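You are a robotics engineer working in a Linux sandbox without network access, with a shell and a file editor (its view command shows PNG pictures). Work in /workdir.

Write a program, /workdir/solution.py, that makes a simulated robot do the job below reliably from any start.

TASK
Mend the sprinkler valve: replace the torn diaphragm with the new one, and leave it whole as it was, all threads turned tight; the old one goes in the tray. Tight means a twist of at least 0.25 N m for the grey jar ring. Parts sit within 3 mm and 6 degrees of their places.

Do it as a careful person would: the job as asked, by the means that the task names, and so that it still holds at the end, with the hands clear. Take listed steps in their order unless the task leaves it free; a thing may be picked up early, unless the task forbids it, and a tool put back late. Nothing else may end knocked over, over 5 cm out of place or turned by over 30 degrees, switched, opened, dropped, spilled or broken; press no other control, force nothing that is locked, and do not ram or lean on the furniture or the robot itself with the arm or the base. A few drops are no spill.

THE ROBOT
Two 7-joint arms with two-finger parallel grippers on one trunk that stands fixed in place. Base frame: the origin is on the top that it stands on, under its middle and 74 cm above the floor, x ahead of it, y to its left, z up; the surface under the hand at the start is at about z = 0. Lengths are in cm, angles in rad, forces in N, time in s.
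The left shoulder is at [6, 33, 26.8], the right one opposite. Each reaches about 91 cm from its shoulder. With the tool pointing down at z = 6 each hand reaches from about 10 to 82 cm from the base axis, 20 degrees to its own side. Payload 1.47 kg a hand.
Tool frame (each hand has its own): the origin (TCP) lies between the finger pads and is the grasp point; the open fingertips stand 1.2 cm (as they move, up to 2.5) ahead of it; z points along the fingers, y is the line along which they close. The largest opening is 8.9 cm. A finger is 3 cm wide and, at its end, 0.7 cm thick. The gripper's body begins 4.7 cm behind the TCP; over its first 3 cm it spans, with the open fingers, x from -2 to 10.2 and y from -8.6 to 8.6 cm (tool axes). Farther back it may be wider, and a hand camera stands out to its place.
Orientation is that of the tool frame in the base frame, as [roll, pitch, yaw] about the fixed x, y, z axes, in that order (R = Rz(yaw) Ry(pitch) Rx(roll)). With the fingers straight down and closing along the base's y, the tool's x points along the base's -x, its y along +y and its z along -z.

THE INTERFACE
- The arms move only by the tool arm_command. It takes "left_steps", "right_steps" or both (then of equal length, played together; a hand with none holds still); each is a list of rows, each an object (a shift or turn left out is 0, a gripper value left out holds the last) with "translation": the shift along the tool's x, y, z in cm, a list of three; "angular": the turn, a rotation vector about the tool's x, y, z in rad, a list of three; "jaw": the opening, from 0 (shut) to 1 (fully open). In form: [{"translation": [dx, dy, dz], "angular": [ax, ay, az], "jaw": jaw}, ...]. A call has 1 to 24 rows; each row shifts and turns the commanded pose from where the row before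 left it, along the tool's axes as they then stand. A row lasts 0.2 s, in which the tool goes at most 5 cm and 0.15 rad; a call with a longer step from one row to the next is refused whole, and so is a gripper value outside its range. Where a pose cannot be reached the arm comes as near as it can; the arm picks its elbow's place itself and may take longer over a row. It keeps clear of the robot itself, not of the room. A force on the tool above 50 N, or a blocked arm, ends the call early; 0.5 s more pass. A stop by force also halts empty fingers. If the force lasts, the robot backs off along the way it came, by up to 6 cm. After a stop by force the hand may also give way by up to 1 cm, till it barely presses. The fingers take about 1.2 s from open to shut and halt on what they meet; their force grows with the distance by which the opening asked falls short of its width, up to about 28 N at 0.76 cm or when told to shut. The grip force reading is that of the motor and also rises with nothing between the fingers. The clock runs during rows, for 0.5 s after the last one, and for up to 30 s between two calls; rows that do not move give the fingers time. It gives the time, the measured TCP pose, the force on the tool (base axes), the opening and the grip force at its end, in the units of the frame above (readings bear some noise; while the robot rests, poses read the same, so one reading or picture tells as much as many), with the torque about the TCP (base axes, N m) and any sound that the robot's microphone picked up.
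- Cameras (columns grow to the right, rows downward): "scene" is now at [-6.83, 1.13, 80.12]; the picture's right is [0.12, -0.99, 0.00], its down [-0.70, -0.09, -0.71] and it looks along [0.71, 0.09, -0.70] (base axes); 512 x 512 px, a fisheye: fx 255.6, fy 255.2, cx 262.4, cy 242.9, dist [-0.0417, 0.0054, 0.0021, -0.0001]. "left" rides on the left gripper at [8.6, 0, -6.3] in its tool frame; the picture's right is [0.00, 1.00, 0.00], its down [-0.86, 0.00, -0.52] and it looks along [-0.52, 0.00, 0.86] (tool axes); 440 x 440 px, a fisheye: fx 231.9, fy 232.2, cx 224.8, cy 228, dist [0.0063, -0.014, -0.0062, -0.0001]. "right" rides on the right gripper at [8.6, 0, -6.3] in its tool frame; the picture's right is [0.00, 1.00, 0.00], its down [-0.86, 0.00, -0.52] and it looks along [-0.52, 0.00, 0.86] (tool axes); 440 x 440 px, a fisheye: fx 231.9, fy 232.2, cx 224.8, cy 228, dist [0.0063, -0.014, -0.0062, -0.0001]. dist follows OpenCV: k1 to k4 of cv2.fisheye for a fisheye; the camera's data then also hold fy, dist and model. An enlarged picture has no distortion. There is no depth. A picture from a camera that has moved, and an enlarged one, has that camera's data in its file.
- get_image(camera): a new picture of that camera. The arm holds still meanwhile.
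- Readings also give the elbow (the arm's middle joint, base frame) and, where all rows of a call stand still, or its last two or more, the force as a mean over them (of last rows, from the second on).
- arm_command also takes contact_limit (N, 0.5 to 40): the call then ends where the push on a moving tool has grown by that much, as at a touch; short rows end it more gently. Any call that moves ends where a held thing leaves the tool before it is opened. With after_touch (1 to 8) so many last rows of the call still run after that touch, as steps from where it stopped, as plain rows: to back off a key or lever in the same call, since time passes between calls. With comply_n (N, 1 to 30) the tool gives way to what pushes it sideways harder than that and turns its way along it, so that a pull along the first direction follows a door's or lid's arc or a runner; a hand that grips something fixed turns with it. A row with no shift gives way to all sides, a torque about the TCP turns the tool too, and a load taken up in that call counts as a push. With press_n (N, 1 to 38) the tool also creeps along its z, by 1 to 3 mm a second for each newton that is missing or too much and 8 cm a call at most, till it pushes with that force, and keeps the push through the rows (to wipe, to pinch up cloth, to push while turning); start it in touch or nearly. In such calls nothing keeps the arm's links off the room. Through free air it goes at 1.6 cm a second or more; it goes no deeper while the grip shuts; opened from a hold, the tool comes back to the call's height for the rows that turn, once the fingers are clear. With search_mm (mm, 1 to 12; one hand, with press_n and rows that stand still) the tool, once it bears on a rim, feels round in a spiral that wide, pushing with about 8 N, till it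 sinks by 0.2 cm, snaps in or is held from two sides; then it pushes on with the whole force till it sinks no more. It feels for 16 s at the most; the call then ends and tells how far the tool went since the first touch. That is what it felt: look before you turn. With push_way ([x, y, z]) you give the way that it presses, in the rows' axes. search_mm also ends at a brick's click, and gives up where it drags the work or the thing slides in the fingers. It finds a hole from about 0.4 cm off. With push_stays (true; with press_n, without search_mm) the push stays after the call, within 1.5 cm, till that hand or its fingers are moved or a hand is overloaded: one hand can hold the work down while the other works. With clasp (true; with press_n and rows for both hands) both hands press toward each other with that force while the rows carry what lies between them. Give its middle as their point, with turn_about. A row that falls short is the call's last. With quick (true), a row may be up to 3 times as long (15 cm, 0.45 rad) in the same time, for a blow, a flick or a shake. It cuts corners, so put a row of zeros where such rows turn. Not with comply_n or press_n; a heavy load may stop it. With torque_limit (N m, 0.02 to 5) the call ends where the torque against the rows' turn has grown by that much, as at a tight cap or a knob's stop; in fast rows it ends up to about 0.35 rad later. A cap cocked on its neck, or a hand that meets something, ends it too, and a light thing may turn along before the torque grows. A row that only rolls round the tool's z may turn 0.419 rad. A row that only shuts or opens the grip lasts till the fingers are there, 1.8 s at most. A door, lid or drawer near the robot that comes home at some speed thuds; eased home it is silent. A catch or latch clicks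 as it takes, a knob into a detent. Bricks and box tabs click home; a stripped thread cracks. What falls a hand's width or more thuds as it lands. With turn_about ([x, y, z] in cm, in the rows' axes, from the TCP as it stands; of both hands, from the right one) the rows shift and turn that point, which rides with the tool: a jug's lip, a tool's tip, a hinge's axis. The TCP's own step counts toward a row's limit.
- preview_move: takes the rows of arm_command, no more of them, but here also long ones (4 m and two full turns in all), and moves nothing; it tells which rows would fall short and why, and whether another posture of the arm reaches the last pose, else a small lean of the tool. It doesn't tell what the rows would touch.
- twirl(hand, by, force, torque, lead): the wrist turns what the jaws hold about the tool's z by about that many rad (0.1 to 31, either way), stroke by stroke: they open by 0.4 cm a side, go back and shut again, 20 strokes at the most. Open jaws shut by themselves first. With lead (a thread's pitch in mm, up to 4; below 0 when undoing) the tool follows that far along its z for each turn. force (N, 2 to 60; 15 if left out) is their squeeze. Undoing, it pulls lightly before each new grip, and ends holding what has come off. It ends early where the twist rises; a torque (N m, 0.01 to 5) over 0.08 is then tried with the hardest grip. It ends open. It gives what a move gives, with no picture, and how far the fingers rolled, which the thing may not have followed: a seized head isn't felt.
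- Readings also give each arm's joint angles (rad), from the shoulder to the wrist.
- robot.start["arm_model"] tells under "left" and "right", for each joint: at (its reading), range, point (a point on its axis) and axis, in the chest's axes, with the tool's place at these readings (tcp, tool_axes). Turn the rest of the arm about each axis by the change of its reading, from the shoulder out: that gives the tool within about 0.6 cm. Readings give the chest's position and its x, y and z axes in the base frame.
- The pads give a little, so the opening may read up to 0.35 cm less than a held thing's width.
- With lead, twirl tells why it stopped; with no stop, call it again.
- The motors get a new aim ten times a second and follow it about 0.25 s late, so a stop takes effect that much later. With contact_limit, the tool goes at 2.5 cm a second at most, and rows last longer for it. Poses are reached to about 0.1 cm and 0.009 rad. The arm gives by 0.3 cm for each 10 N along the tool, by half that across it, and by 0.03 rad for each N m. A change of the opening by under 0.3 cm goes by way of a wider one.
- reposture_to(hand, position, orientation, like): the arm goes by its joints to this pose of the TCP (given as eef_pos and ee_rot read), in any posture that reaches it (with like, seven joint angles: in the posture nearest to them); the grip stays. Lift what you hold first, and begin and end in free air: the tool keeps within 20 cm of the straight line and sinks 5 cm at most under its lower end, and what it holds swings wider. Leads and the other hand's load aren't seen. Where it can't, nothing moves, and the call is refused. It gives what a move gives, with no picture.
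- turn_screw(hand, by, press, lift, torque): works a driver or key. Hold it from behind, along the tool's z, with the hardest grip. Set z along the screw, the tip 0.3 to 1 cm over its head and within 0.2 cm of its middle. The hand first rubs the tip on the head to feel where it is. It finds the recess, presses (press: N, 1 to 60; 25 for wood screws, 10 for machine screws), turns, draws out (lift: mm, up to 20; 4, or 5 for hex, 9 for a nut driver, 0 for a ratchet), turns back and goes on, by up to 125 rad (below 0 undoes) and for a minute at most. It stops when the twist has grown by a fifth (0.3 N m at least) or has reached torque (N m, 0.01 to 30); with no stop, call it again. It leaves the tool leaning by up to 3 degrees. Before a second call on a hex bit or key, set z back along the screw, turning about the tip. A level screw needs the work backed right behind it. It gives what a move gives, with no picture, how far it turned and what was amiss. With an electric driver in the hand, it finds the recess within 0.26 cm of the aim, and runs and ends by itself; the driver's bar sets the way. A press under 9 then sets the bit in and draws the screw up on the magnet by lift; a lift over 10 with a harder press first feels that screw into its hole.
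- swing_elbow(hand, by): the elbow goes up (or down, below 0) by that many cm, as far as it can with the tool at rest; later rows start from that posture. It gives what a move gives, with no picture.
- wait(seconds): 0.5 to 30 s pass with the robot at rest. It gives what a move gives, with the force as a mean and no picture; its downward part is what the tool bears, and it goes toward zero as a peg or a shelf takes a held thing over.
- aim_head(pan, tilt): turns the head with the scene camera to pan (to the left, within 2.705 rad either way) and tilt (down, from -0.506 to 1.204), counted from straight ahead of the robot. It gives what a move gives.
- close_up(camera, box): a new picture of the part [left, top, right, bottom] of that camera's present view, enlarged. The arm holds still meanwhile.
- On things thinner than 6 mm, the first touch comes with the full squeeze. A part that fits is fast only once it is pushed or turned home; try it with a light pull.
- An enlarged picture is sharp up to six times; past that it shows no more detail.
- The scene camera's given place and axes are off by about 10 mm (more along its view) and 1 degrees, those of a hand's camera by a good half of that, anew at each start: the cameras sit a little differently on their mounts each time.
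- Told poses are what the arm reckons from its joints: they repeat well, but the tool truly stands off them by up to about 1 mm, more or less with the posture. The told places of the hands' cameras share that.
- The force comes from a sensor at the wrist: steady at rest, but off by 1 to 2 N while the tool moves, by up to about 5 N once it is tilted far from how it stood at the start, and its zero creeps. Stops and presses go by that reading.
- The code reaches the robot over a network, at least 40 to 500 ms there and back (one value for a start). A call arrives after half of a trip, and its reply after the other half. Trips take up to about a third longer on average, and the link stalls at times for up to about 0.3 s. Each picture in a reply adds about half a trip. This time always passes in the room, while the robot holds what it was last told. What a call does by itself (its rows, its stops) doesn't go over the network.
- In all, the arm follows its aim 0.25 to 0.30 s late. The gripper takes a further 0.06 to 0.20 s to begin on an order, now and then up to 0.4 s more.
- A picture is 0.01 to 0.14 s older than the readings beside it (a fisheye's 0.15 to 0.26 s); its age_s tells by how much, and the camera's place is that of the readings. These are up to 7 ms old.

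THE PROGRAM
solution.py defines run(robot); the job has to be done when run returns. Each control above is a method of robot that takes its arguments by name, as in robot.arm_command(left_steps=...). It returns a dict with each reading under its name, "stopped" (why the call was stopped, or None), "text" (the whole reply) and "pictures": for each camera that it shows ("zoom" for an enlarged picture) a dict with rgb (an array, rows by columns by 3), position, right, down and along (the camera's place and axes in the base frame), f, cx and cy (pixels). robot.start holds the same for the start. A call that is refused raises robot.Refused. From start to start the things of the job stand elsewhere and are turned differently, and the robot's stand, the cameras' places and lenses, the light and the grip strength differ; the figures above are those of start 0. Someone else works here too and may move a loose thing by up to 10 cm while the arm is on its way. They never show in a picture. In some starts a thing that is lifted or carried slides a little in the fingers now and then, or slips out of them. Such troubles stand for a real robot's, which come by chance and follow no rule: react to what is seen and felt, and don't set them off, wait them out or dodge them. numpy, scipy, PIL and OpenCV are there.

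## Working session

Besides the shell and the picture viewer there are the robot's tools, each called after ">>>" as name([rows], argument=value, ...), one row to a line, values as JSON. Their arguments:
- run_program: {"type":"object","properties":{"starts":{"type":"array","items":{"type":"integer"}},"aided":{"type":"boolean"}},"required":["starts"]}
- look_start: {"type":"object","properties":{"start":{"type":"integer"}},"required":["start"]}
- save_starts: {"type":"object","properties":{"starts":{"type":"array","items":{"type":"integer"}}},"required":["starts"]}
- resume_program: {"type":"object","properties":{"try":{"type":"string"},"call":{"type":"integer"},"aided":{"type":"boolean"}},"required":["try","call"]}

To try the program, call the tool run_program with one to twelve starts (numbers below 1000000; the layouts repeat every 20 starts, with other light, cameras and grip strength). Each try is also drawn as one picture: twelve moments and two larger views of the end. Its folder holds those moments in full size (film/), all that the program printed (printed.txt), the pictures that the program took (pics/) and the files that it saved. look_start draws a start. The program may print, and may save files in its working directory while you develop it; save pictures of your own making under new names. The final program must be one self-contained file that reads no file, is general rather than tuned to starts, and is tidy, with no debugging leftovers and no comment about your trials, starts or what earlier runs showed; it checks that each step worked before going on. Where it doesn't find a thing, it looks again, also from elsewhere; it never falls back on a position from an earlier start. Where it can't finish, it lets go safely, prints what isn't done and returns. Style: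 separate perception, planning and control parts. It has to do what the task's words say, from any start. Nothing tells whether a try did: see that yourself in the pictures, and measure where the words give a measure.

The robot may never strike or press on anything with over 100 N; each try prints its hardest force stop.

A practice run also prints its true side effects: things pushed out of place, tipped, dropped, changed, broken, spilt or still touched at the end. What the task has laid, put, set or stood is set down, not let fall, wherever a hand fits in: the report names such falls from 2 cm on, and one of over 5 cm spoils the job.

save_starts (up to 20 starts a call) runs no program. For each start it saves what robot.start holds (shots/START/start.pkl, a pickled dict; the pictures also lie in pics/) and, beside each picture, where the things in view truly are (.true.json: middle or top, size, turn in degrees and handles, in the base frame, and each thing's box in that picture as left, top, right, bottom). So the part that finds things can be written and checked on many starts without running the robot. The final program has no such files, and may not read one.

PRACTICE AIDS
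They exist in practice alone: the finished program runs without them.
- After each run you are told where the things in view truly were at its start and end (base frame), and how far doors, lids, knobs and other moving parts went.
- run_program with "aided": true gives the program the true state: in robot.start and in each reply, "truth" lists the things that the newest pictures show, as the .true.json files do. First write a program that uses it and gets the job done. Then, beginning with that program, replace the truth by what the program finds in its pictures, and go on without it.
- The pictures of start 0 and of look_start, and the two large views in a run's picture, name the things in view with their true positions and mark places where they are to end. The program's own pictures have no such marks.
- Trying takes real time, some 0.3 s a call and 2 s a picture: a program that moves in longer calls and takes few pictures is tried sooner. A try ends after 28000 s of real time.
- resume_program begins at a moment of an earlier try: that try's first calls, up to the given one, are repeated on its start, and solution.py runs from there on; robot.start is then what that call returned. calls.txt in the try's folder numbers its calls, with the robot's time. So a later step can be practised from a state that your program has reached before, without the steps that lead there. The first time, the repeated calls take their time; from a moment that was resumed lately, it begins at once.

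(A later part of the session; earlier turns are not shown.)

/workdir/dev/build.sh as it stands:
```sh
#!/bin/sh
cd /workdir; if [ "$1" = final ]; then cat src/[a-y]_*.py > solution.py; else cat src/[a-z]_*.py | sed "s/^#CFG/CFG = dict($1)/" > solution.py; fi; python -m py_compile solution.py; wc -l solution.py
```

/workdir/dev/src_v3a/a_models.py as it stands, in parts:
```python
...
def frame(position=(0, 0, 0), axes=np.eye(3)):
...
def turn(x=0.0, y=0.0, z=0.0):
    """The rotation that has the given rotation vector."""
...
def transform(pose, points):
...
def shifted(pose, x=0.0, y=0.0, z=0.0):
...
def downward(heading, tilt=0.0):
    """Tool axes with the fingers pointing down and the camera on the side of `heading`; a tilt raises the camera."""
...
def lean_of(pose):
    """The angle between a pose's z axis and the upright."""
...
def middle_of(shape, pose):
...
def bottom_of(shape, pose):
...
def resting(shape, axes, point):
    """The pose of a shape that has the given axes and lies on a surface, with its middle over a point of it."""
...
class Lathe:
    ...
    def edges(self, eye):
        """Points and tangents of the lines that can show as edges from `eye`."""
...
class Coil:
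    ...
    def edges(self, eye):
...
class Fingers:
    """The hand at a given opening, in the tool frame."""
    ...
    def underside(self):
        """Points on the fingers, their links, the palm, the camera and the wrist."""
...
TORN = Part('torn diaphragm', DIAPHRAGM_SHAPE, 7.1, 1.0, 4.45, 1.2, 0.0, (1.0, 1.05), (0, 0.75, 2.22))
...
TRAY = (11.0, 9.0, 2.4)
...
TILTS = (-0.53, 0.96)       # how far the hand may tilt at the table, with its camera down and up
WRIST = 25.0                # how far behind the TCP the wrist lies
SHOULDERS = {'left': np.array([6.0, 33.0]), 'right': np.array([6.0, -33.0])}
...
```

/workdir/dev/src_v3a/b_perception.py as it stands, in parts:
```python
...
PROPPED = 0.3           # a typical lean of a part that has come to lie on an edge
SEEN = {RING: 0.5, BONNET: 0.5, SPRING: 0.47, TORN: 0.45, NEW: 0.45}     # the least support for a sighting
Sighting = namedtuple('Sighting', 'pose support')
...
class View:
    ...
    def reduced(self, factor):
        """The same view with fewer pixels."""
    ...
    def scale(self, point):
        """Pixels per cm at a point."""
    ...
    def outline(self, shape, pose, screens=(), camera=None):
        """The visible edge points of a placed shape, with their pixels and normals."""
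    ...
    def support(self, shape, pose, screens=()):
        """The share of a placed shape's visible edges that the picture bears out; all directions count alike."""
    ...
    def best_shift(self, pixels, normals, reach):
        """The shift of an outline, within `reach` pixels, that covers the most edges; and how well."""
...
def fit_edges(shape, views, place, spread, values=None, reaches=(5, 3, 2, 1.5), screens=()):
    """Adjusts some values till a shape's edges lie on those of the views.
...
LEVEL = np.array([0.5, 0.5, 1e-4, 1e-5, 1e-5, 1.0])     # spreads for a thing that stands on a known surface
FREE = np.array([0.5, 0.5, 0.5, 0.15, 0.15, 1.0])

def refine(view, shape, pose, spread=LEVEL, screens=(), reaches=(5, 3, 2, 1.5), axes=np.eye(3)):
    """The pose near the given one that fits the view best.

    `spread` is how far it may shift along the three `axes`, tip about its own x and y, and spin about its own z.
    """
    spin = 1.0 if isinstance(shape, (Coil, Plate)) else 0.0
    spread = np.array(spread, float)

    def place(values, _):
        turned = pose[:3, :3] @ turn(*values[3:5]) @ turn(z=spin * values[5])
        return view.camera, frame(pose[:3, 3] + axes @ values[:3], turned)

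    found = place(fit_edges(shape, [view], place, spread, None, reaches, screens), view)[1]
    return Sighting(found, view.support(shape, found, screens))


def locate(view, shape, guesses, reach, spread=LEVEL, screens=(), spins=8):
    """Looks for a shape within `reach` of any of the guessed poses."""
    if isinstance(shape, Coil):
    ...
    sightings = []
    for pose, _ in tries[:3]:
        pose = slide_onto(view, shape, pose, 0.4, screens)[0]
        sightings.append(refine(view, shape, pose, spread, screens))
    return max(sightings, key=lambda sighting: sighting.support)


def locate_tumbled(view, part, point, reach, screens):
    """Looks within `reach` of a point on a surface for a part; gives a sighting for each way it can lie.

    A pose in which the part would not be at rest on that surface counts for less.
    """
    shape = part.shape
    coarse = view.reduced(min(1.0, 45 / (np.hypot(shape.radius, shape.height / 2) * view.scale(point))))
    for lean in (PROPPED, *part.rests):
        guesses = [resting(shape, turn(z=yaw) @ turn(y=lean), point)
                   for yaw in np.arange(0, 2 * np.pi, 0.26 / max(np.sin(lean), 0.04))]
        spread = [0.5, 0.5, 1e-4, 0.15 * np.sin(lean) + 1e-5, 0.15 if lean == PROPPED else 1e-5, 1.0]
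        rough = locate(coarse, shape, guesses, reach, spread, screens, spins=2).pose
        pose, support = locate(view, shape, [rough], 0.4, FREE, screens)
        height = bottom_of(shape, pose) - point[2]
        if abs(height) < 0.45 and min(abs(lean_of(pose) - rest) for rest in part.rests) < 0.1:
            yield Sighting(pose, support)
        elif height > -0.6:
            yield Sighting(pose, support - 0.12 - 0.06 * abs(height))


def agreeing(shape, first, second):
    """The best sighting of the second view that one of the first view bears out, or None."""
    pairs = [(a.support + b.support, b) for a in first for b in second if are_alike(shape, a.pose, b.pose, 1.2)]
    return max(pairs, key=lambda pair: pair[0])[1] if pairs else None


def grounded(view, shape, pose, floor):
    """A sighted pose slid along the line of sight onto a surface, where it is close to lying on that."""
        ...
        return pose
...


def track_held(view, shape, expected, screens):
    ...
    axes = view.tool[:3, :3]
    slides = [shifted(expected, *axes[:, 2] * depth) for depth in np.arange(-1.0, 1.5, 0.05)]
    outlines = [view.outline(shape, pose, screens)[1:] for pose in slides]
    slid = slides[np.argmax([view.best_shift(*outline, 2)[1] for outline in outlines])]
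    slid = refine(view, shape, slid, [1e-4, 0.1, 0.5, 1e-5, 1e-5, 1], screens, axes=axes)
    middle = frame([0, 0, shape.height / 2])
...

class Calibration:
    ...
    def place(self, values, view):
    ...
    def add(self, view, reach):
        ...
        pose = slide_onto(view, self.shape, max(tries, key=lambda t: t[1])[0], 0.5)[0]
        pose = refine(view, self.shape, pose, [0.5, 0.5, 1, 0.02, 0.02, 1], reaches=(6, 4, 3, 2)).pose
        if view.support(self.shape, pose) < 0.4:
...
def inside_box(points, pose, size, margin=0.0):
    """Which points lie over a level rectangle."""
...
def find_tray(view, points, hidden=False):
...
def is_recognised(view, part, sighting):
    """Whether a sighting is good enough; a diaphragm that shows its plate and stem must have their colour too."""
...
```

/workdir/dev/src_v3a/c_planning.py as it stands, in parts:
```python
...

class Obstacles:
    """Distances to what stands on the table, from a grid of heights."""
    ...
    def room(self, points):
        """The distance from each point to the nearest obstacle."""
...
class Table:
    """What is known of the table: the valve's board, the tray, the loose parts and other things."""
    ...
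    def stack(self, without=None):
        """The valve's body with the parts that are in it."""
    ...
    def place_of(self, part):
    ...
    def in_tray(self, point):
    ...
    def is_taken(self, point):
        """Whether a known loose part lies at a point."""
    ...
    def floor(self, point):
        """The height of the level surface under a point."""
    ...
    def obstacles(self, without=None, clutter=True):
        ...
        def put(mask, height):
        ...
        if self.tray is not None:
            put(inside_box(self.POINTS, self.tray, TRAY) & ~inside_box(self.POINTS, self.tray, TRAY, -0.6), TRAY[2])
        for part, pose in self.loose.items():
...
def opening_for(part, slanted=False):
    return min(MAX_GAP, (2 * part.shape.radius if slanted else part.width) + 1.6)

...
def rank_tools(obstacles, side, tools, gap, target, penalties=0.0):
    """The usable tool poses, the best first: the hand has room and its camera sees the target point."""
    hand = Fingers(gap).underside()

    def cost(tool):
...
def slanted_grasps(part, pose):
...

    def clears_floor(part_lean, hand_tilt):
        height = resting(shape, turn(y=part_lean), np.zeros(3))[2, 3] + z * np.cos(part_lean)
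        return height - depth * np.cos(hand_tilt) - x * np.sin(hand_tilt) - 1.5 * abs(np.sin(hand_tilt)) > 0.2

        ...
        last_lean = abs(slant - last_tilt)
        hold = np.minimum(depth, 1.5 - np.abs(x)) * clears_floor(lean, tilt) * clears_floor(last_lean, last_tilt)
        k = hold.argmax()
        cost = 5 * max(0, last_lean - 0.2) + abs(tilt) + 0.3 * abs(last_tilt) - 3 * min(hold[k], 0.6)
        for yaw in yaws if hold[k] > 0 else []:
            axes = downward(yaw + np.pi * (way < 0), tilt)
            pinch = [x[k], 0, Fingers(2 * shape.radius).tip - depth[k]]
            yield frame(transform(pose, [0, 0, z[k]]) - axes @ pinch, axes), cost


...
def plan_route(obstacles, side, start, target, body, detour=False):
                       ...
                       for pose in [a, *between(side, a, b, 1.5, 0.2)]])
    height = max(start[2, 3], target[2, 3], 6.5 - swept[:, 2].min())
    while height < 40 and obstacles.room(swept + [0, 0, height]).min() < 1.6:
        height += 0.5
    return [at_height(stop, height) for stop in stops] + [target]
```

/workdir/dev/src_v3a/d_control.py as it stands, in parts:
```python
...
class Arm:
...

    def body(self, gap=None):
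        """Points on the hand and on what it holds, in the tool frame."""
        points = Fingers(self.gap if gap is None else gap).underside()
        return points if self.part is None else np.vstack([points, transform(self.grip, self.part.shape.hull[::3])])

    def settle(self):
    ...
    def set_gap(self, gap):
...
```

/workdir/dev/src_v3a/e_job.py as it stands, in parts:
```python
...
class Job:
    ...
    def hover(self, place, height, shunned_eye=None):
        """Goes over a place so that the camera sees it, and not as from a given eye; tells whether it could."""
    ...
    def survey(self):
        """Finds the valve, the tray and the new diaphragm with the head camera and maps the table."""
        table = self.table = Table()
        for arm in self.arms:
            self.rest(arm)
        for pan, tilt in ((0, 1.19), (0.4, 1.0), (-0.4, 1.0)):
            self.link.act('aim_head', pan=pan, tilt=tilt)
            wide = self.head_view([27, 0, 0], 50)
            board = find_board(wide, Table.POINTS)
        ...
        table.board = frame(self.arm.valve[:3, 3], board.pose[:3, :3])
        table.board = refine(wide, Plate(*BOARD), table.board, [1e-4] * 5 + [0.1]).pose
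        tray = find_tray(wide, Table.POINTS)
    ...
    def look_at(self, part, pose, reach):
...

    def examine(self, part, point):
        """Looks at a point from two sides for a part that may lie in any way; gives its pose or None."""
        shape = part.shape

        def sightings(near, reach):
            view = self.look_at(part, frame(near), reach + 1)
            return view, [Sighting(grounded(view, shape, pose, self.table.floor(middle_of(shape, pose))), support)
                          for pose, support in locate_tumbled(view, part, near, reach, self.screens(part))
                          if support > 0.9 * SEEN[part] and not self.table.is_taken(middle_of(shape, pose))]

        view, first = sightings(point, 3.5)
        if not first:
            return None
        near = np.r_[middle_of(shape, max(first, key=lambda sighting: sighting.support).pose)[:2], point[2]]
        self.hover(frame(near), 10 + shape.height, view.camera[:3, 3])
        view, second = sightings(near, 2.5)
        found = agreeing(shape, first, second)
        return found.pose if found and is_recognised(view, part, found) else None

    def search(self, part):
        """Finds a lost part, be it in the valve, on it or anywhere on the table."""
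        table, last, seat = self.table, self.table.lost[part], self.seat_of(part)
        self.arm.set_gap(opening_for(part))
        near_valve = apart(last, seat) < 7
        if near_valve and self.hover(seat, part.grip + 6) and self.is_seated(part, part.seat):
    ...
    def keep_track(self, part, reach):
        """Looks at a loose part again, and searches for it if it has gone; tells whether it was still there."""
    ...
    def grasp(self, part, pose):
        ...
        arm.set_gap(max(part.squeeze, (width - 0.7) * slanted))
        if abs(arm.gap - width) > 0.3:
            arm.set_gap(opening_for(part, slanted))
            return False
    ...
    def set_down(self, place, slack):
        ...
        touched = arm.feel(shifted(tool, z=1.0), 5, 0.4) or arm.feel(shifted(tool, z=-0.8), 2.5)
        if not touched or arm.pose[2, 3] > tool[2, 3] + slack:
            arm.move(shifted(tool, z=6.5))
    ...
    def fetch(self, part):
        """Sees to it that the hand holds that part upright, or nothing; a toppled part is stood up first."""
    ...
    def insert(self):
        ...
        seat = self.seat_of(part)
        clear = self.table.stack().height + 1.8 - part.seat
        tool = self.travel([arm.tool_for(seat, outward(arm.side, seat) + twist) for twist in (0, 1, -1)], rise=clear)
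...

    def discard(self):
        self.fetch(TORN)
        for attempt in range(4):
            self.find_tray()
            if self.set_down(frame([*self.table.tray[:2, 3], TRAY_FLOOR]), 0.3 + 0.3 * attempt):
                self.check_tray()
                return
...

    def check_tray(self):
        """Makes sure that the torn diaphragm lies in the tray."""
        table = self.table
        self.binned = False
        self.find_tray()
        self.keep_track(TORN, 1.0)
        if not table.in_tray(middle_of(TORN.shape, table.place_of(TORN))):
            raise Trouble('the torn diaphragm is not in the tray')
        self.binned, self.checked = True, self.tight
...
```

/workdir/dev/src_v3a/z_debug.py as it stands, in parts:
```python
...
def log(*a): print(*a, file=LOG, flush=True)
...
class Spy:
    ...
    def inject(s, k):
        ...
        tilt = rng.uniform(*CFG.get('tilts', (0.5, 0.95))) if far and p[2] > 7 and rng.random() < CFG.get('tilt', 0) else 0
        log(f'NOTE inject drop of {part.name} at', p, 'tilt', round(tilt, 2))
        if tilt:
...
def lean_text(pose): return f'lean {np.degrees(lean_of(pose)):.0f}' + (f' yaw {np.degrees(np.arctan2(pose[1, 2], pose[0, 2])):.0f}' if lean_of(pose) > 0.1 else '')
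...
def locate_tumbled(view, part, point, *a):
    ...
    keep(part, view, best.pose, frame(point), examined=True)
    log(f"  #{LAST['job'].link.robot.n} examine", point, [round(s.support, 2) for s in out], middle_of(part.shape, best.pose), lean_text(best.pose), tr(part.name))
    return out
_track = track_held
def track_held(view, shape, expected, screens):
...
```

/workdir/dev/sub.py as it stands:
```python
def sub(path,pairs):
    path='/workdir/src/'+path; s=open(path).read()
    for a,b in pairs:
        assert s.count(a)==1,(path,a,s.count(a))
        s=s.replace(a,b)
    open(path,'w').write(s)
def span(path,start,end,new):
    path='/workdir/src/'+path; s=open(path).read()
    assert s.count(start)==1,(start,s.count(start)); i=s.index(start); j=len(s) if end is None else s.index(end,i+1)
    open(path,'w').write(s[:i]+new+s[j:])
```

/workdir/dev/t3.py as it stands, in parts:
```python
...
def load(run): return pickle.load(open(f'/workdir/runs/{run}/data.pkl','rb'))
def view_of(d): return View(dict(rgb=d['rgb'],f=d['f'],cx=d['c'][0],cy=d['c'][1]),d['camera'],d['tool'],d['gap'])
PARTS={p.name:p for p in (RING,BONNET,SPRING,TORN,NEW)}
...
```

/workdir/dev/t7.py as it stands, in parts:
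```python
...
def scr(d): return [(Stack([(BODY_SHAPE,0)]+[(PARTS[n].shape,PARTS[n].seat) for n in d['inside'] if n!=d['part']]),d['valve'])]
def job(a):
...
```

View /workdir/pics/a.png

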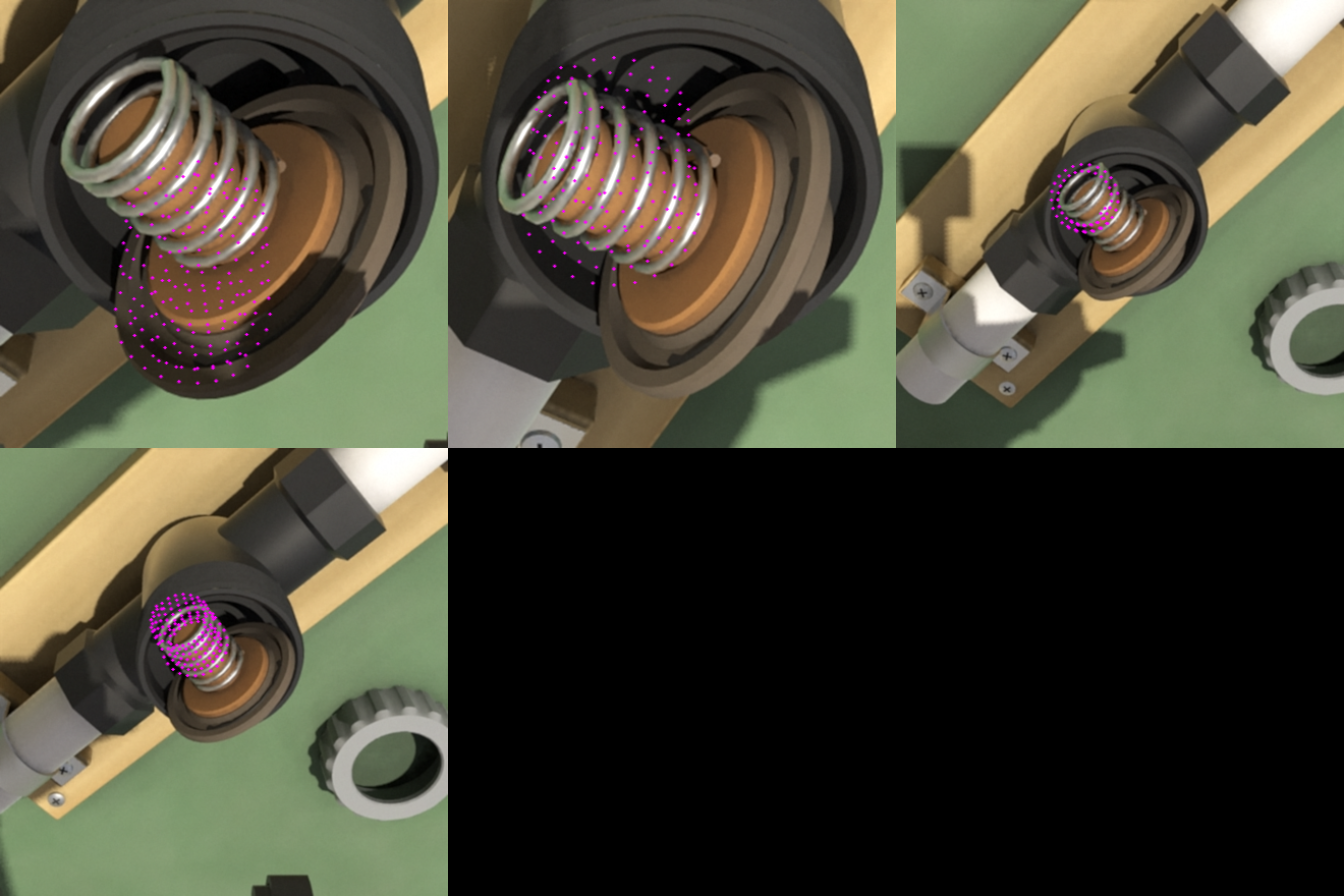

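```bash
cd /workdir; cat > dev/e1.py <<'E'
exec(open('/workdir/dev/sub.py').read())
# ---- perception: joint fits
span('b_perception.py','def refine(view,','def locate(view','''def refine(views, shape, pose, spread=LEVEL, screens=(), reaches=(5, 3, 2, 1.5), axes=np.eye(3)):
    """The pose near the given one that fits the views best.

    `spread` is how far it may shift along the three `axes`, tip about its own x and y, and spin about its own z.
    """
    spin = 1.0 if isinstance(shape, (Coil, Plate)) else 0.0

    def moved(values):
        return frame(pose[:3, 3] + axes @ values[:3], pose[:3, :3] @ turn(*values[3:5]) @ turn(z=spin * values[5]))

    found = moved(fit_edges(shape, views, lambda values, view: (view.camera, moved(values)),
                            np.array(spread, float), None, reaches, screens))
    return Sighting(found, np.mean([view.support(shape, found, screens) for view in views]))


''')
span('b_perception.py','def locate_tumbled(','def grounded(','''def locate_tumbled(view, part, point, reach, screens):
    """Looks within `reach` of a point on a surface for a part; gives a sighting for each way it can lie."""
    shape = part.shape
    coarse = view.reduced(min(1.0, 45 / (np.hypot(shape.radius, shape.height / 2) * view.scale(point))))
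    for lean in (PROPPED, *part.rests):
        guesses = [resting(shape, turn(z=yaw) @ turn(y=lean), point)
                   for yaw in np.arange(0, 2 * np.pi, 0.26 / max(np.sin(lean), 0.04))]
        spread = [0.5, 0.5, 1e-4, 0.15 * np.sin(lean) + 1e-5, 0.15 if lean == PROPPED else 1e-5, 1.0]
        rough = locate(coarse, shape, guesses, reach, spread, screens, spins=2).pose
        yield locate(view, shape, [rough], 0.4, FREE, screens)


def best_placed(view, shape, poses, screens):
    """That of some poses whose outline covers the most edges."""
    return max(poses, key=lambda pose: view.best_shift(*view.outline(shape, pose, screens)[1:], 2)[1])


def triangulate(first, second, shape, pose, screens):
    """Takes a pose seen in one view along its line of sight to where a second view bears it out, and fits both."""
    ray = middle_of(shape, pose) - first.camera[:3, 3]
    slides = [shifted(pose, *ray / np.linalg.norm(ray) * depth) for depth in np.arange(-2.5, 2.5, 0.1)]
    return refine([first, second], shape, best_placed(second, shape, slides, screens), FREE, screens, (8, 5, 3, 2, 1.5))


''')
sub('b_perception.py',[
("sightings.append(refine(view, shape,","sightings.append(refine([view], shape,"),
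("""    outlines = [view.outline(shape, pose, screens)[1:] for pose in slides]
    slid = slides[np.argmax([view.best_shift(*outline, 2)[1] for outline in outlines])]
    slid = refine(view, shape, slid, [1e-4""","""    slid = refine([view], shape, best_placed(view, shape, slides, screens), [1e-4"""),
("np.arange(-1.0, 1.5, 0.05)","np.arange(-1.0, SLIDE, 0.05)"),
("pose = refine(view, self.shape,","pose = refine([view], self.shape,"),
])
sub('a_models.py',[("WRIST = 25.0 ","SLIDE = 2.2                 # how far a held part may slide along the fingers\nWRIST = 25.0 ")])
sub('d_control.py',[('''        """Points on the hand and on what it holds, in the tool frame."""
        points = Fingers(self.gap if gap is None else gap).underside()
        return points if self.part is None else np.vstack([points, transform(self.grip, self.part.shape.hull[::3])])
''','''        """Points on the hand and on what it holds, also should that slide, in the tool frame."""
        points = Fingers(self.gap).underside()
        if self.part is None:
            return points
        held = transform(self.grip, self.part.shape.hull[::3])
        return np.vstack([points, held, held + [0, 0, SLIDE]])
'''),("def body(self, gap=None):","def body(self):")])
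sub('c_planning.py',[
("put(inside_box(self.POINTS, self.tray, TRAY) & ~inside_box(self.POINTS, self.tray, TRAY, -0.6), TRAY[2])",
 "put(inside_box(self.POINTS, self.tray, TRAY, 0.4) & ~inside_box(self.POINTS, self.tray, TRAY, -0.7), TRAY[2])"),
("    hand = Fingers(gap).underside()\n","    hand = np.vstack([Fingers(gap).underside(), Fingers(max(0.0, gap - PLAY)).underside()])\n"),
("part.width) + 1.6)","part.width) + PLAY)"),
("class Obstacles:",'''PLAY = 1.6          # how much wider than a part the fingers open
LAST_FALL = 1.0     # how far a part that is stood up may drop from tilted fingers


class Obstacles:'''),
("""    def clears_floor(part_lean, hand_tilt):""","""    def room_below(part_lean, hand_tilt):"""),
("- 1.5 * abs(np.sin(hand_tilt)) > 0.2","- 1.5 * abs(np.sin(hand_tilt))"),
("""        hold = np.minimum(depth, 1.5 - np.abs(x)) * clears_floor(lean, tilt) * clears_floor(last_lean, last_tilt)
""","""        fits = (room_below(lean, tilt) > 0.2) & (room_below(last_lean, last_tilt) > -LAST_FALL * (last_lean < 0.3))
        hold = np.minimum(depth, 1.5 - np.abs(x)) * fits
"""),
("""    height = max(start[2, 3], target[2, 3], 6.5 - swept[:, 2].min())
    while height < 40 and obstacles.room(swept + [0, 0, height]).min() < 1.6:
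""","""    height = max(start[2, 3], target[2, 3], 6.5 - swept[:, 2].min())
    wanted = min(1.6, obstacles.room(swept + [0, 0, max(height, 40)]).min())
    while obstacles.room(swept + [0, 0, height]).min() < wanted:
"""),
])
span('e_job.py','    def examine(','    def search(','''    def examine(self, part, point):
        """Looks at a point from two sides for a part that may lie in any way; gives its pose or None."""
        table, shape, screens = self.table, part.shape, self.screens(part)

        def candidates(near, reach):
            view = self.look_at(part, frame(near), reach + 1)
            return view, [found for found in locate_tumbled(view, part, near, reach, screens)
                          if found.support > 0.9 * SEEN[part] and not table.is_taken(middle_of(shape, found.pose))]

        far, first = candidates(point, 3.5)
        if not first:
            return None
        near = np.r_[middle_of(shape, max(first, key=lambda found: found.support).pose)[:2], point[2]]
        if not self.hover(frame(near), 10 + shape.height, far.camera[:3, 3]):
            return None
        close, second = candidates(near, 2.5)
        fits = ([triangulate(far, close, shape, found.pose, screens) for found in first]
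                + [triangulate(close, far, shape, found.pose, screens) for found in second])
        found = max(fits, key=lambda fit: fit.support)
        if not is_recognised(close, part, found) or table.is_taken(middle_of(shape, found.pose)):
            return None
        return grounded(close, shape, found.pose, table.floor(middle_of(shape, found.pose)))

''')
sub('e_job.py',[
("refine(wide, Plate","refine([wide], Plate"),
("if abs(arm.gap - width) > 0.3:\n            arm.set_gap(opening_for(part, slanted))","if not width - 0.3 < arm.gap < width + 0.15:\n            arm.set_gap(opening_for(part, slanted))"),
("clear = self.table.stack().height + 1.8 - part.seat","clear = self.table.stack().height + SLIDE + 1.0 - part.seat"),
("""        if not touched or arm.pose[2, 3] > tool[2, 3] + slack:""","""        hand_sunk = max(0.0, place[2, 3] - transform(tool, Fingers(arm.gap).underside())[:, 2].min())
        if not touched or arm.pose[2, 3] > tool[2, 3] + hand_sunk + slack:"""),
("""    def discard(self):
        self.fetch(TORN)
""","""    def discard(self):
        if self.is_binned():
            self.check_tray()
            return
        self.fetch(TORN)
"""),
("""        table = self.table
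        self.binned = False
        self.find_tray()
        self.keep_track(TORN, 1.0)
        if not table.in_tray(middle_of(TORN.shape, table.place_of(TORN))):
""","""        self.binned = False
        self.find_tray()
        self.keep_track(TORN, 1.0)
        if not self.is_binned():
"""),
("""    def check_tray(self):""","""    def is_binned(self):
        pose = self.table.loose.get(TORN)
        return pose is not None and self.table.in_tray(middle_of(TORN.shape, pose)) and bottom_of(TORN.shape, pose) < 1

    def check_tray(self):"""),
])
sub('z_debug.py',[
("        log(f'NOTE inject drop","""        at = frame(p, Rotation.from_euler('xyz', r[arm.side + '_ee_rot']).as_matrix()); obst = job.table.obstacles()
        while tilt > 0.05 and obst.room(transform(at @ frame(axes=turn(y=tilt)), Fingers(arm.gap + 1.5).underside())).min() < 3: tilt -= 0.1
        tilt = max(tilt, 0) * (tilt > 0.05)
        log(f'NOTE inject drop"""),
("""[round(s.support, 2) for s in out], middle""","""np.array([s.support for s in out]), middle"""),
("_track = track_held","""_tri = triangulate
def triangulate(first, second, shape, pose, screens):
    s = _tri(first, second, shape, pose, screens)
    if s.support > 0.4: log('     fused', round(s.support, 2), middle_of(shape, s.pose), lean_text(s.pose))
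    return s
_hiding = Table.hiding_places
def hiding_places(self, view, spot):
    out = _hiding(self, view, spot); j = LAST['job']
    DATA.append(dict(n=j.link.robot.n, part='wide', rgb=view.rgb, f=view.f, c=view.centre, camera=view.camera, tool=view.tool, gap=j.arm.gap, spot=spot, places=out, truth=LAST.get('truth'), table=pickle.dumps({**self.__dict__, 'inside': [p.name for p in self.inside], 'loose': {p.name: v for p, v in self.loose.items()}, 'lost': {}})))
    log(f'  #{j.link.robot.n} wide', spot[:2, 3], len(out))
    return out
Table.hiding_places = hiding_places
_track = track_held"""),
])
E
python dev/e1.py && dev/build.sh "" && grep -n "refine(\|agreeing\|are_alike" src/*.py | cut -c1-150; cat dev/t9.py; cat dev/t7.py | head -20; cat dev/off.py
```

```text
1840 solution.py
src/a_models.py:97:def are_alike(shape, a, b, distance):
src/b_perception.py:183:def refine(views, shape, pose, spread=LEVEL, screens=(), reaches=(5, 3, 2, 1.5), axes=np.eye(3)):
src/b_perception.py:206:        sightings.append(refine([view], shape, pose, spread, screens))
src/b_perception.py:231:    return refine([first, second], shape, best_placed(second, shape, slides, screens), FREE, screens, (8, 5, 3, 2, 1.5))
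src/b_perception.py:248:    slid = refine([view], shape, best_placed(view, shape, slides, screens), [1e-4, 0.1, 0.5, 1e-5, 1e-5, 1], screens, axes=axe
src/b_perception.py:280:        pose = refine([view], self.shape, pose, [0.5, 0.5, 1, 0.02, 0.02, 1], reaches=(6, 4, 3, 2)).pose
src/e_job.py:97:        table.board = refine([wide], Plate(*BOARD), table.board, [1e-4] * 5 + [0.1]).pose
src/e_job.py:299:            if not are_alike(shape, seen, pose, 0.8):
src/e_job.py:307:                if pose is not None and are_alike(shape, pose, seen, 0.4) and self.grasp(part, pose):
exec(open('/workdir/dev/off.py').read())
T=Table(); T.board=frame([32.5,21,0],turn(z=np.pi/2)); T.tray=frame([19,-3,0]); T.inside=[]
for part in (RING,BONNET,SPRING,NEW):
    for lean in part.rests[1:]:
        t0=time.process_time(); pose=resting(part.shape,turn(z=-0.5)@turn(y=lean),np.array([36.,0,0]))
        tools=rank_grasps(T.obstacles(),'left',part,pose); print(part.name,np.degrees(lean).round(),len(tools),round(time.process_time()-t0,1))
        for tool in tools[:3]:
            g=inverse(tool)@pose; st=tool_for(frame(),0,part.shape,g); F=Fingers(2*part.shape.radius).underside()
            print('   tilt',np.degrees(np.arcsin(tool[2,0])).round(),'belt',transform(g,[[0,0,b] for b in part.belt])[:,[0,2]].ravel(),'stand tilt',np.degrees(np.arcsin(st[2,0])).round(),'lean',np.degrees(lean_of(st@g)).round(),'clear',transform(tool,F)[:,2].min().round(2),transform(st,F)[:,2].min().round(2))
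exec(open('/workdir/dev/t3.py').read().split("if __name__")[0])
from multiprocessing import Pool
def samples(runs,names=None):
    for run in runs:
        for d in load(run):
            if names and d['part'] not in names: continue
            t=[t for t in d['truth'] or [] if d['part'].split()[0] in t['name'] and d['part'].split()[-1] in t['name']]
            if not t or t[0]['tilt']>1: continue
            t=t[0]; V=d['valve'][:3,3]; tv=np.array([round((V[0]-22.5)/5)*5+22.5,round((V[1]-6)/5)*5+6,0])
            yield run,d,frame([*(np.array(t['centre'])+V-tv)[:2],t['foot_top_z'][0]],turn(z=np.radians(t['yaw'])))
RUNS=['020_start0']+[f'021_start{k}' for k in (1,2,4,5,8,11)]
def scr(d): return [(Stack([(BODY_SHAPE,0)]+[(PARTS[n].shape,PARTS[n].seat) for n in d['inside'] if n!=d['part']]),d['valve'])]
def job(a):
    run,d,T=a; v=view_of(d); part=PARTS[d['part']]; t0=time.process_time()
    g=frame(T[:3,3]+[0.1,-0.1,0])
    s=locate(v,part.shape,[g],1.0,LEVEL,scr(d)); f=locate(v,part.shape,[shifted(g,z=0.2)],1.0,FREE,scr(d))
    R=d['tool'][:3,:3].T
    return d['part'],d['held'],s.support,f.support,R@(s.pose-T)[:3,3],R@(f.pose-T)[:3,3],R@f.pose[:3,2]*57.3,time.process_time()-t0,run,d['n']
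if __name__=='__main__':
    with Pool(8) as p: out=p.map(job,list(samples(RUNS,sys.argv[1:])))
import sys,pickle,time,glob
src=''.join(open(f).read() for f in sorted(glob.glob('/workdir/src/[a-y]_*.py')))
exec(compile(src,'core','exec'))
from PIL import Image
np.set_printoptions(suppress=True,precision=3,linewidth=200)
def overlay(view,items,scale=1,screens=()):
    im=cv2.resize(view.rgb,None,fx=scale,fy=scale,interpolation=cv2.INTER_CUBIC)
    for shape,pose in items:
        for u,v in view.outline(shape,pose,screens)[1]: cv2.circle(im,(int(((u+.5)*scale-.5)*16),int(((v+.5)*scale-.5)*16)),int(10*scale+6),(255,0,255),-1,cv2.LINE_AA,4)
    return im
def sheet(ims,cols,path='/workdir/pics/a.png'):
    ims=list(ims)+[ims[0]*0]*(-len(ims)%cols)
    Image.fromarray(np.vstack([np.hstack(ims[i:i+cols]) for i in range(0,len(ims),cols)])).save(path)
def handviews(D,mount=NOMINAL_MOUNT):
    tools=[camera_pose(d['pic'])@inverse(NOMINAL_MOUNT) for d in D]
    off=np.mean([t[:3,3]-d['pose'][0] for t,d in zip(tools,D)],0)
    return [View(d['pic'],shifted(t,*-off)@mount,shifted(t,*-off),d['last'][d['side']+'_finger_gap']) for t,d in zip(tools,D)]
```

```bash
cd /workdir; python dev/t9.py; cat > dev/t13.py <<'E'
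exec(open('/workdir/dev/t7.py').read().split("def job")[0])
def truth(d):
    t=[t for t in d['truth'] or [] if d['part'].split()[0] in t['name'] and d['part'].split()[-1] in t['name']]
    return t[0] if t else None
def job(a):
    run,d,e=a; part=PARTS[d['part']]; A,B=view_of(d),view_of(e); S=scr(d); t0=time.process_time(); sh=part.shape
    f=[s for s in locate_tumbled(A,part,d['guess'][:3,3],3.5,S) if s.support>0.8*SEEN[part]]
    g=[s for s in locate_tumbled(B,part,e['guess'][:3,3],2.5,S) if s.support>0.8*SEEN[part]]
    fits=sorted([triangulate(A,B,sh,s.pose,S) for s in f]+[triangulate(B,A,sh,s.pose,S) for s in g],key=lambda s:-s.support)
    t=truth(e) or truth(d)
    err=lambda s: np.linalg.norm(middle_of(sh,s.pose)-t['centre']) if t else 99
    return f"{run} {d['n']} {part.name[:6]} true {t and t['tilt']} far {max([s.support for s in f] or [0]):.2f} close {max([s.support for s in g] or [0]):.2f} {time.process_time()-t0:.0f}s: "+' | '.join(f"{s.support:.2f} {np.degrees(lean_of(s.pose)):.0f} e{err(s):.1f}" for s in fits[:3])
if __name__=='__main__':
    runs=[r.split('/')[-1] for a in sys.argv[1:] for r in sorted(glob.glob(f'/workdir/runs/{a}*'))]; jobs=[]
    for r in runs:
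        D=[d for d in load(r) if d.get('examined')]; n=0
        for d,e in zip(D,D[1:]):
            if d['part']==e['part'] and e['tool'][2,3]<20<d['tool'][2,3] and e['n']-d['n']<12 and n<8: jobs.append((r,d,e)); n+=1
    with Pool(8) as p: out=p.map(job,jobs)
    print('\n'.join(out))
E
time python dev/t13.py 025 026 027
```

```text
jar ring 90.0 9 0.0
   tilt -30.0 belt [-0.2    0.862  0.577  0.407] stand tilt 55.0 lean 5.0 clear 1.0 -1.0
   tilt -20.0 belt [-0.2    0.862  0.647  0.559] stand tilt 55.0 lean 15.0 clear 1.19 -0.49
   tilt -9.0 belt [-0.378  0.89   0.511  0.749] stand tilt 55.0 lean 26.0 clear 1.45 0.13
jar ring 180.0 268 0.1
   tilt -30.0 belt [0.6   1.062 1.055 1.839] stand tilt 55.0 lean 95.0 clear 0.23 0.68
   tilt -30.0 belt [0.6   1.062 1.055 1.839] stand tilt 55.0 lean 95.0 clear 0.23 0.67
   tilt -30.0 belt [0.6   1.062 1.055 1.839] stand tilt 55.0 lean 95.0 clear 0.23 0.68
bonnet 105.0 7 0.0
   tilt -30.0 belt [-0.41   1.169 -0.361  1.156] stand tilt 55.0 lean 19.0 clear 0.61 0.0
   tilt -20.0 belt [-0.21   0.967 -0.16   0.963] stand tilt 55.0 lean 30.0 clear 0.73 0.01
   tilt -9.0 belt [-0.2    0.966 -0.15   0.971] stand tilt 55.0 lean 41.0 clear 0.99 0.22
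bonnet 180.0 304 0.1
   tilt -30.0 belt [-0.2    0.966 -0.175  1.01 ] stand tilt 55.0 lean 95.0 clear 3.05 0.7
   tilt -30.0 belt [-0.2    0.966 -0.175  1.01 ] stand tilt 55.0 lean 95.0 clear 3.05 0.7
   tilt -30.0 belt [-0.2    0.966 -0.175  1.01 ] stand tilt 55.0 lean 95.0 clear 3.05 0.7
spring 90.0 9 0.0
   tilt -20.0 belt [0.153 2.27  1.565 1.764] stand tilt 55.0 lean 15.0 clear 0.25 -0.88
   tilt -30.0 belt [0.223 2.521 1.518 1.763] stand tilt 55.0 lean 5.0 clear 0.28 -0.94
   tilt -9.0 belt [-1.081  2.202  0.4    1.966] stand tilt 55.0 lean 26.0 clear 0.22 0.22
new diaphragm 43.0 9 0.0
   tilt 2.0 belt [-0.2    1.054 -0.165  1.018] stand tilt 45.0 lean 0.0 clear 0.29 -0.73
   tilt -9.0 belt [0.378 1.087 0.406 1.045] stand tilt 34.0 lean 0.0 clear 0.2 -0.98
   tilt -20.0 belt [0.4   1.254 0.42  1.208] stand tilt 23.0 lean 0.0 clear 0.22 -0.62
new diaphragm 127.0 9 0.0
   tilt -30.0 belt [-0.23   1.45  -0.18   1.456] stand tilt 55.0 lean 42.0 clear 0.21 0.01
   tilt -20.0 belt [-0.2    1.254 -0.152  1.269] stand tilt 55.0 lean 52.0 clear 0.26 0.09
   tilt -9.0 belt [-0.2    1.054 -0.156  1.077] stand tilt 55.0 lean 63.0 clear 0.33 0.16
026_start0 186 spring true 0 far 0.42 close 0.00 3s: 0.35 5 e12.6 | 0.21 98 e16.9
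027_start0 144 spring true 90 far 0.59 close 0.00 3s: 0.37 91 e0.5 | 0.37 9 e1.0 | 0.35 14 e0.8
027_start0 173 spring true 90 far 0.64 close 0.46 4s: 0.59 89 e0.1 | 0.55 94 e0.8 | 0.40 4 e0.7
027_start0 193 spring true 90 far 0.60 close 0.51 4s: 0.68 90 e0.4 | 0.49 89 e0.4 | 0.46 6 e0.7
027_start0 226 torn d true 0 far 0.87 close 0.82 3s: 0.79 0 e0.1 | 0.79 0 e0.1 | 0.79 0 e0.1
027_start0 259 torn d true 0 far 0.87 close 0.85 3s: 0.82 0 e0.2 | 0.82 0 e0.2 | 0.82 0 e0.2
027_start0 342 spring true 90 far 0.58 close 0.68 4s: 0.54 89 e0.2 | 0.42 86 e0.5 | 0.39 4 e0.2
027_start0 382 spring true 90 far 0.50 close 0.77 4s: 0.61 90 e0.1 | 0.48 95 e0.3 | 0.44 8 e0.2
027_start0 425 spring true 90 far 0.54 close 0.45 4s: 0.50 85 e0.7 | 0.40 24 e0.3 | 0.40 9 e0.3
027_start11 142 spring true 90 far 0.56 close 0.68 3s: 0.57 90 e0.2 | 0.43 87 e0.4 | 0.39 7 e0.4
027_start11 156 spring true 90 far 0.69 close 0.81 4s: 0.69 90 e0.2 | 0.62 90 e0.5 | 0.42 11 e0.9
027_start11 192 torn d true 128 far 0.66 close 0.63 2s: 0.59 127 e0.1 | 0.57 127 e0.1
027_start11 366 torn d true None far 0.43 close 0.00 2s: 0.33 125 e99.0
027_start11 409 torn d true None far 0.41 close 0.00 2s: 0.36 133 e99.0 | 0.32 17 e99.0 | 0.28 47 e99.0
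027_start11 472 torn d true None far 0.41 close 0.36 2s: 0.30 124 e99.0 | 0.28 11 e99.0
027_start13 250 spring true 77 far 0.49 close 0.00 3s: 0.09 89 e8.0
027_start13 495 spring true 90 far 0.78 close 0.66 4s: 0.71 89 e0.1 | 0.69 91 e0.1 | 0.45 9 e0.8
027_start13 523 spring true 90 far 0.71 close 0.66 4s: 0.62 90 e0.1 | 0.58 90 e0.1 | 0.42 3 e0.4
027_start13 547 spring true 90 far 0.61 close 0.75 4s: 0.58 90 e0.2 | 0.52 92 e0.5 | 0.47 18 e0.7
027_start2 165 spring true None far 0.43 close 0.41 4s: 0.37 90 e99.0 | 0.34 92 e99.0 | 0.33 35 e99.0
027_start2 247 spring true None far 0.46 close 0.00 3s: 0.30 3 e99.0 | 0.27 29 e99.0
027_start2 400 spring true None far 0.43 close 0.00 3s: 0.35 89 e99.0 | 0.32 4 e99.0 | 0.32 32 e99.0
027_start9 151 spring true 180 far 0.80 close 0.67 4s: 0.73 1 e0.1 | 0.71 3 e0.1 | 0.64 11 e0.2
027_start9 191 torn d true 128 far 0.67 close 0.68 3s: 0.65 127 e0.1 | 0.65 127 e0.1 | 0.35 26 e1.0
027_start9 211 torn d true 128 far 0.68 close 0.63 3s: 0.67 127 e0.1 | 0.65 127 e0.1 | 0.38 6 e0.8
027_start9 275 torn d true 118 far 0.48 close 0.41 2s: 0.38 23 e11.1 | 0.34 131 e9.8 | 0.29 132 e6.2
027_start9 351 torn d true 117 far 0.41 close 0.00 2s: 0.35 19 e9.3 | 0.34 134 e13.0 | 0.31 5 e10.7
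027_start9 425 torn d true 117 far 0.53 close 0.38 2s: 0.36 134 e12.2 | 0.35 127 e11.6 | 0.34 44 e11.5
027_start9 482 torn d true 117 far 0.41 close 0.00 2s: 0.30 5 e12.5 | 0.27 14 e12.8
027_start9 505 torn d true 117 far 0.55 close 0.00 2s: 0.39 127 e11.4 | 0.34 24 e11.5 | 0.30 46 e7.4
real	0m47.094s
user	1m30.892s
sys	0m1.126s
```

```bash
cd /workdir; cat > dev/e2.py <<'E'
exec(open('/workdir/dev/sub.py').read())
span('c_planning.py',"        fits = (room_below","            axes = downward(yaw","""        fall = np.maximum(0, 0.2 - room_below(last_lean, last_tilt))
        hold = np.minimum(depth, 1.5 - np.abs(x))
        costs = 5 * max(0, last_lean - 0.1) + abs(tilt) + 0.3 * abs(last_tilt) + 0.5 * fall - 3 * np.minimum(hold, 0.6)
        costs[(room_below(lean, tilt) < 0.2) | (fall > LAST_FALL)] = np.inf
        k = costs.argmin()
        for yaw in yaws if np.isfinite(costs[k]) else []:
""")
sub('c_planning.py',[("- axes @ pinch, axes), cost\n","- axes @ pinch, axes), costs[k]\n"),("LAST_FALL = 1.0 ","LAST_FALL = 1.2 ")])
E
python dev/e2.py; python dev/t9.py | grep -A2 "^[a-z]" | grep -v "^--"; dev/build.sh "p=0.12,drops=3,tilt=0.25,tilts=(0.5,0.9),valve=0.6,seed=5,mover=0.2"
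```

```text
jar ring 90.0 9 0.0
   tilt -30.0 belt [-1.266  1.635 -0.489  1.18 ] stand tilt 55.0 lean 5.0 clear 1.13 0.32
   tilt -20.0 belt [-0.8    1.362  0.047  1.059] stand tilt 55.0 lean 15.0 clear 1.46 0.29
jar ring 180.0 266 0.1
   tilt -30.0 belt [0.2   1.362 0.655 2.139] stand tilt 55.0 lean 95.0 clear 0.28 1.18
   tilt -30.0 belt [0.2   1.362 0.655 2.139] stand tilt 55.0 lean 95.0 clear 0.28 1.17
bonnet 105.0 7 0.0
   tilt -30.0 belt [-0.8    1.466 -0.752  1.453] stand tilt 55.0 lean 19.0 clear 0.67 0.49
   tilt -20.0 belt [-0.8    1.466 -0.75   1.462] stand tilt 55.0 lean 30.0 clear 1.0 0.78
bonnet 180.0 305 0.1
   tilt -30.0 belt [-0.8    1.466 -0.775  1.51 ] stand tilt 55.0 lean 95.0 clear 3.18 1.48
   tilt -30.0 belt [-0.8    1.466 -0.775  1.51 ] stand tilt 55.0 lean 95.0 clear 3.18 1.47
spring 90.0 9 0.0
   tilt -30.0 belt [-0.294  2.825  1.     2.066] stand tilt 55.0 lean 5.0 clear 0.28 -0.34
   tilt -20.0 belt [-0.412  2.472  1.     1.966] stand tilt 55.0 lean 15.0 clear 0.25 -0.3
new diaphragm 43.0 9 0.0
   tilt 2.0 belt [-0.835  1.589 -0.8    1.554] stand tilt 45.0 lean 0.0 clear 0.85 0.1
   tilt -9.0 belt [-0.828  1.595 -0.8    1.554] stand tilt 34.0 lean 0.0 clear 0.52 0.12
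new diaphragm 127.0 9 0.0
   tilt -30.0 belt [-0.4    1.554 -0.35   1.56 ] stand tilt 55.0 lean 42.0 clear 0.21 0.2
   tilt -20.0 belt [-0.8    1.554 -0.752  1.569] stand tilt 55.0 lean 52.0 clear 0.34 0.75
1841 solution.py
```

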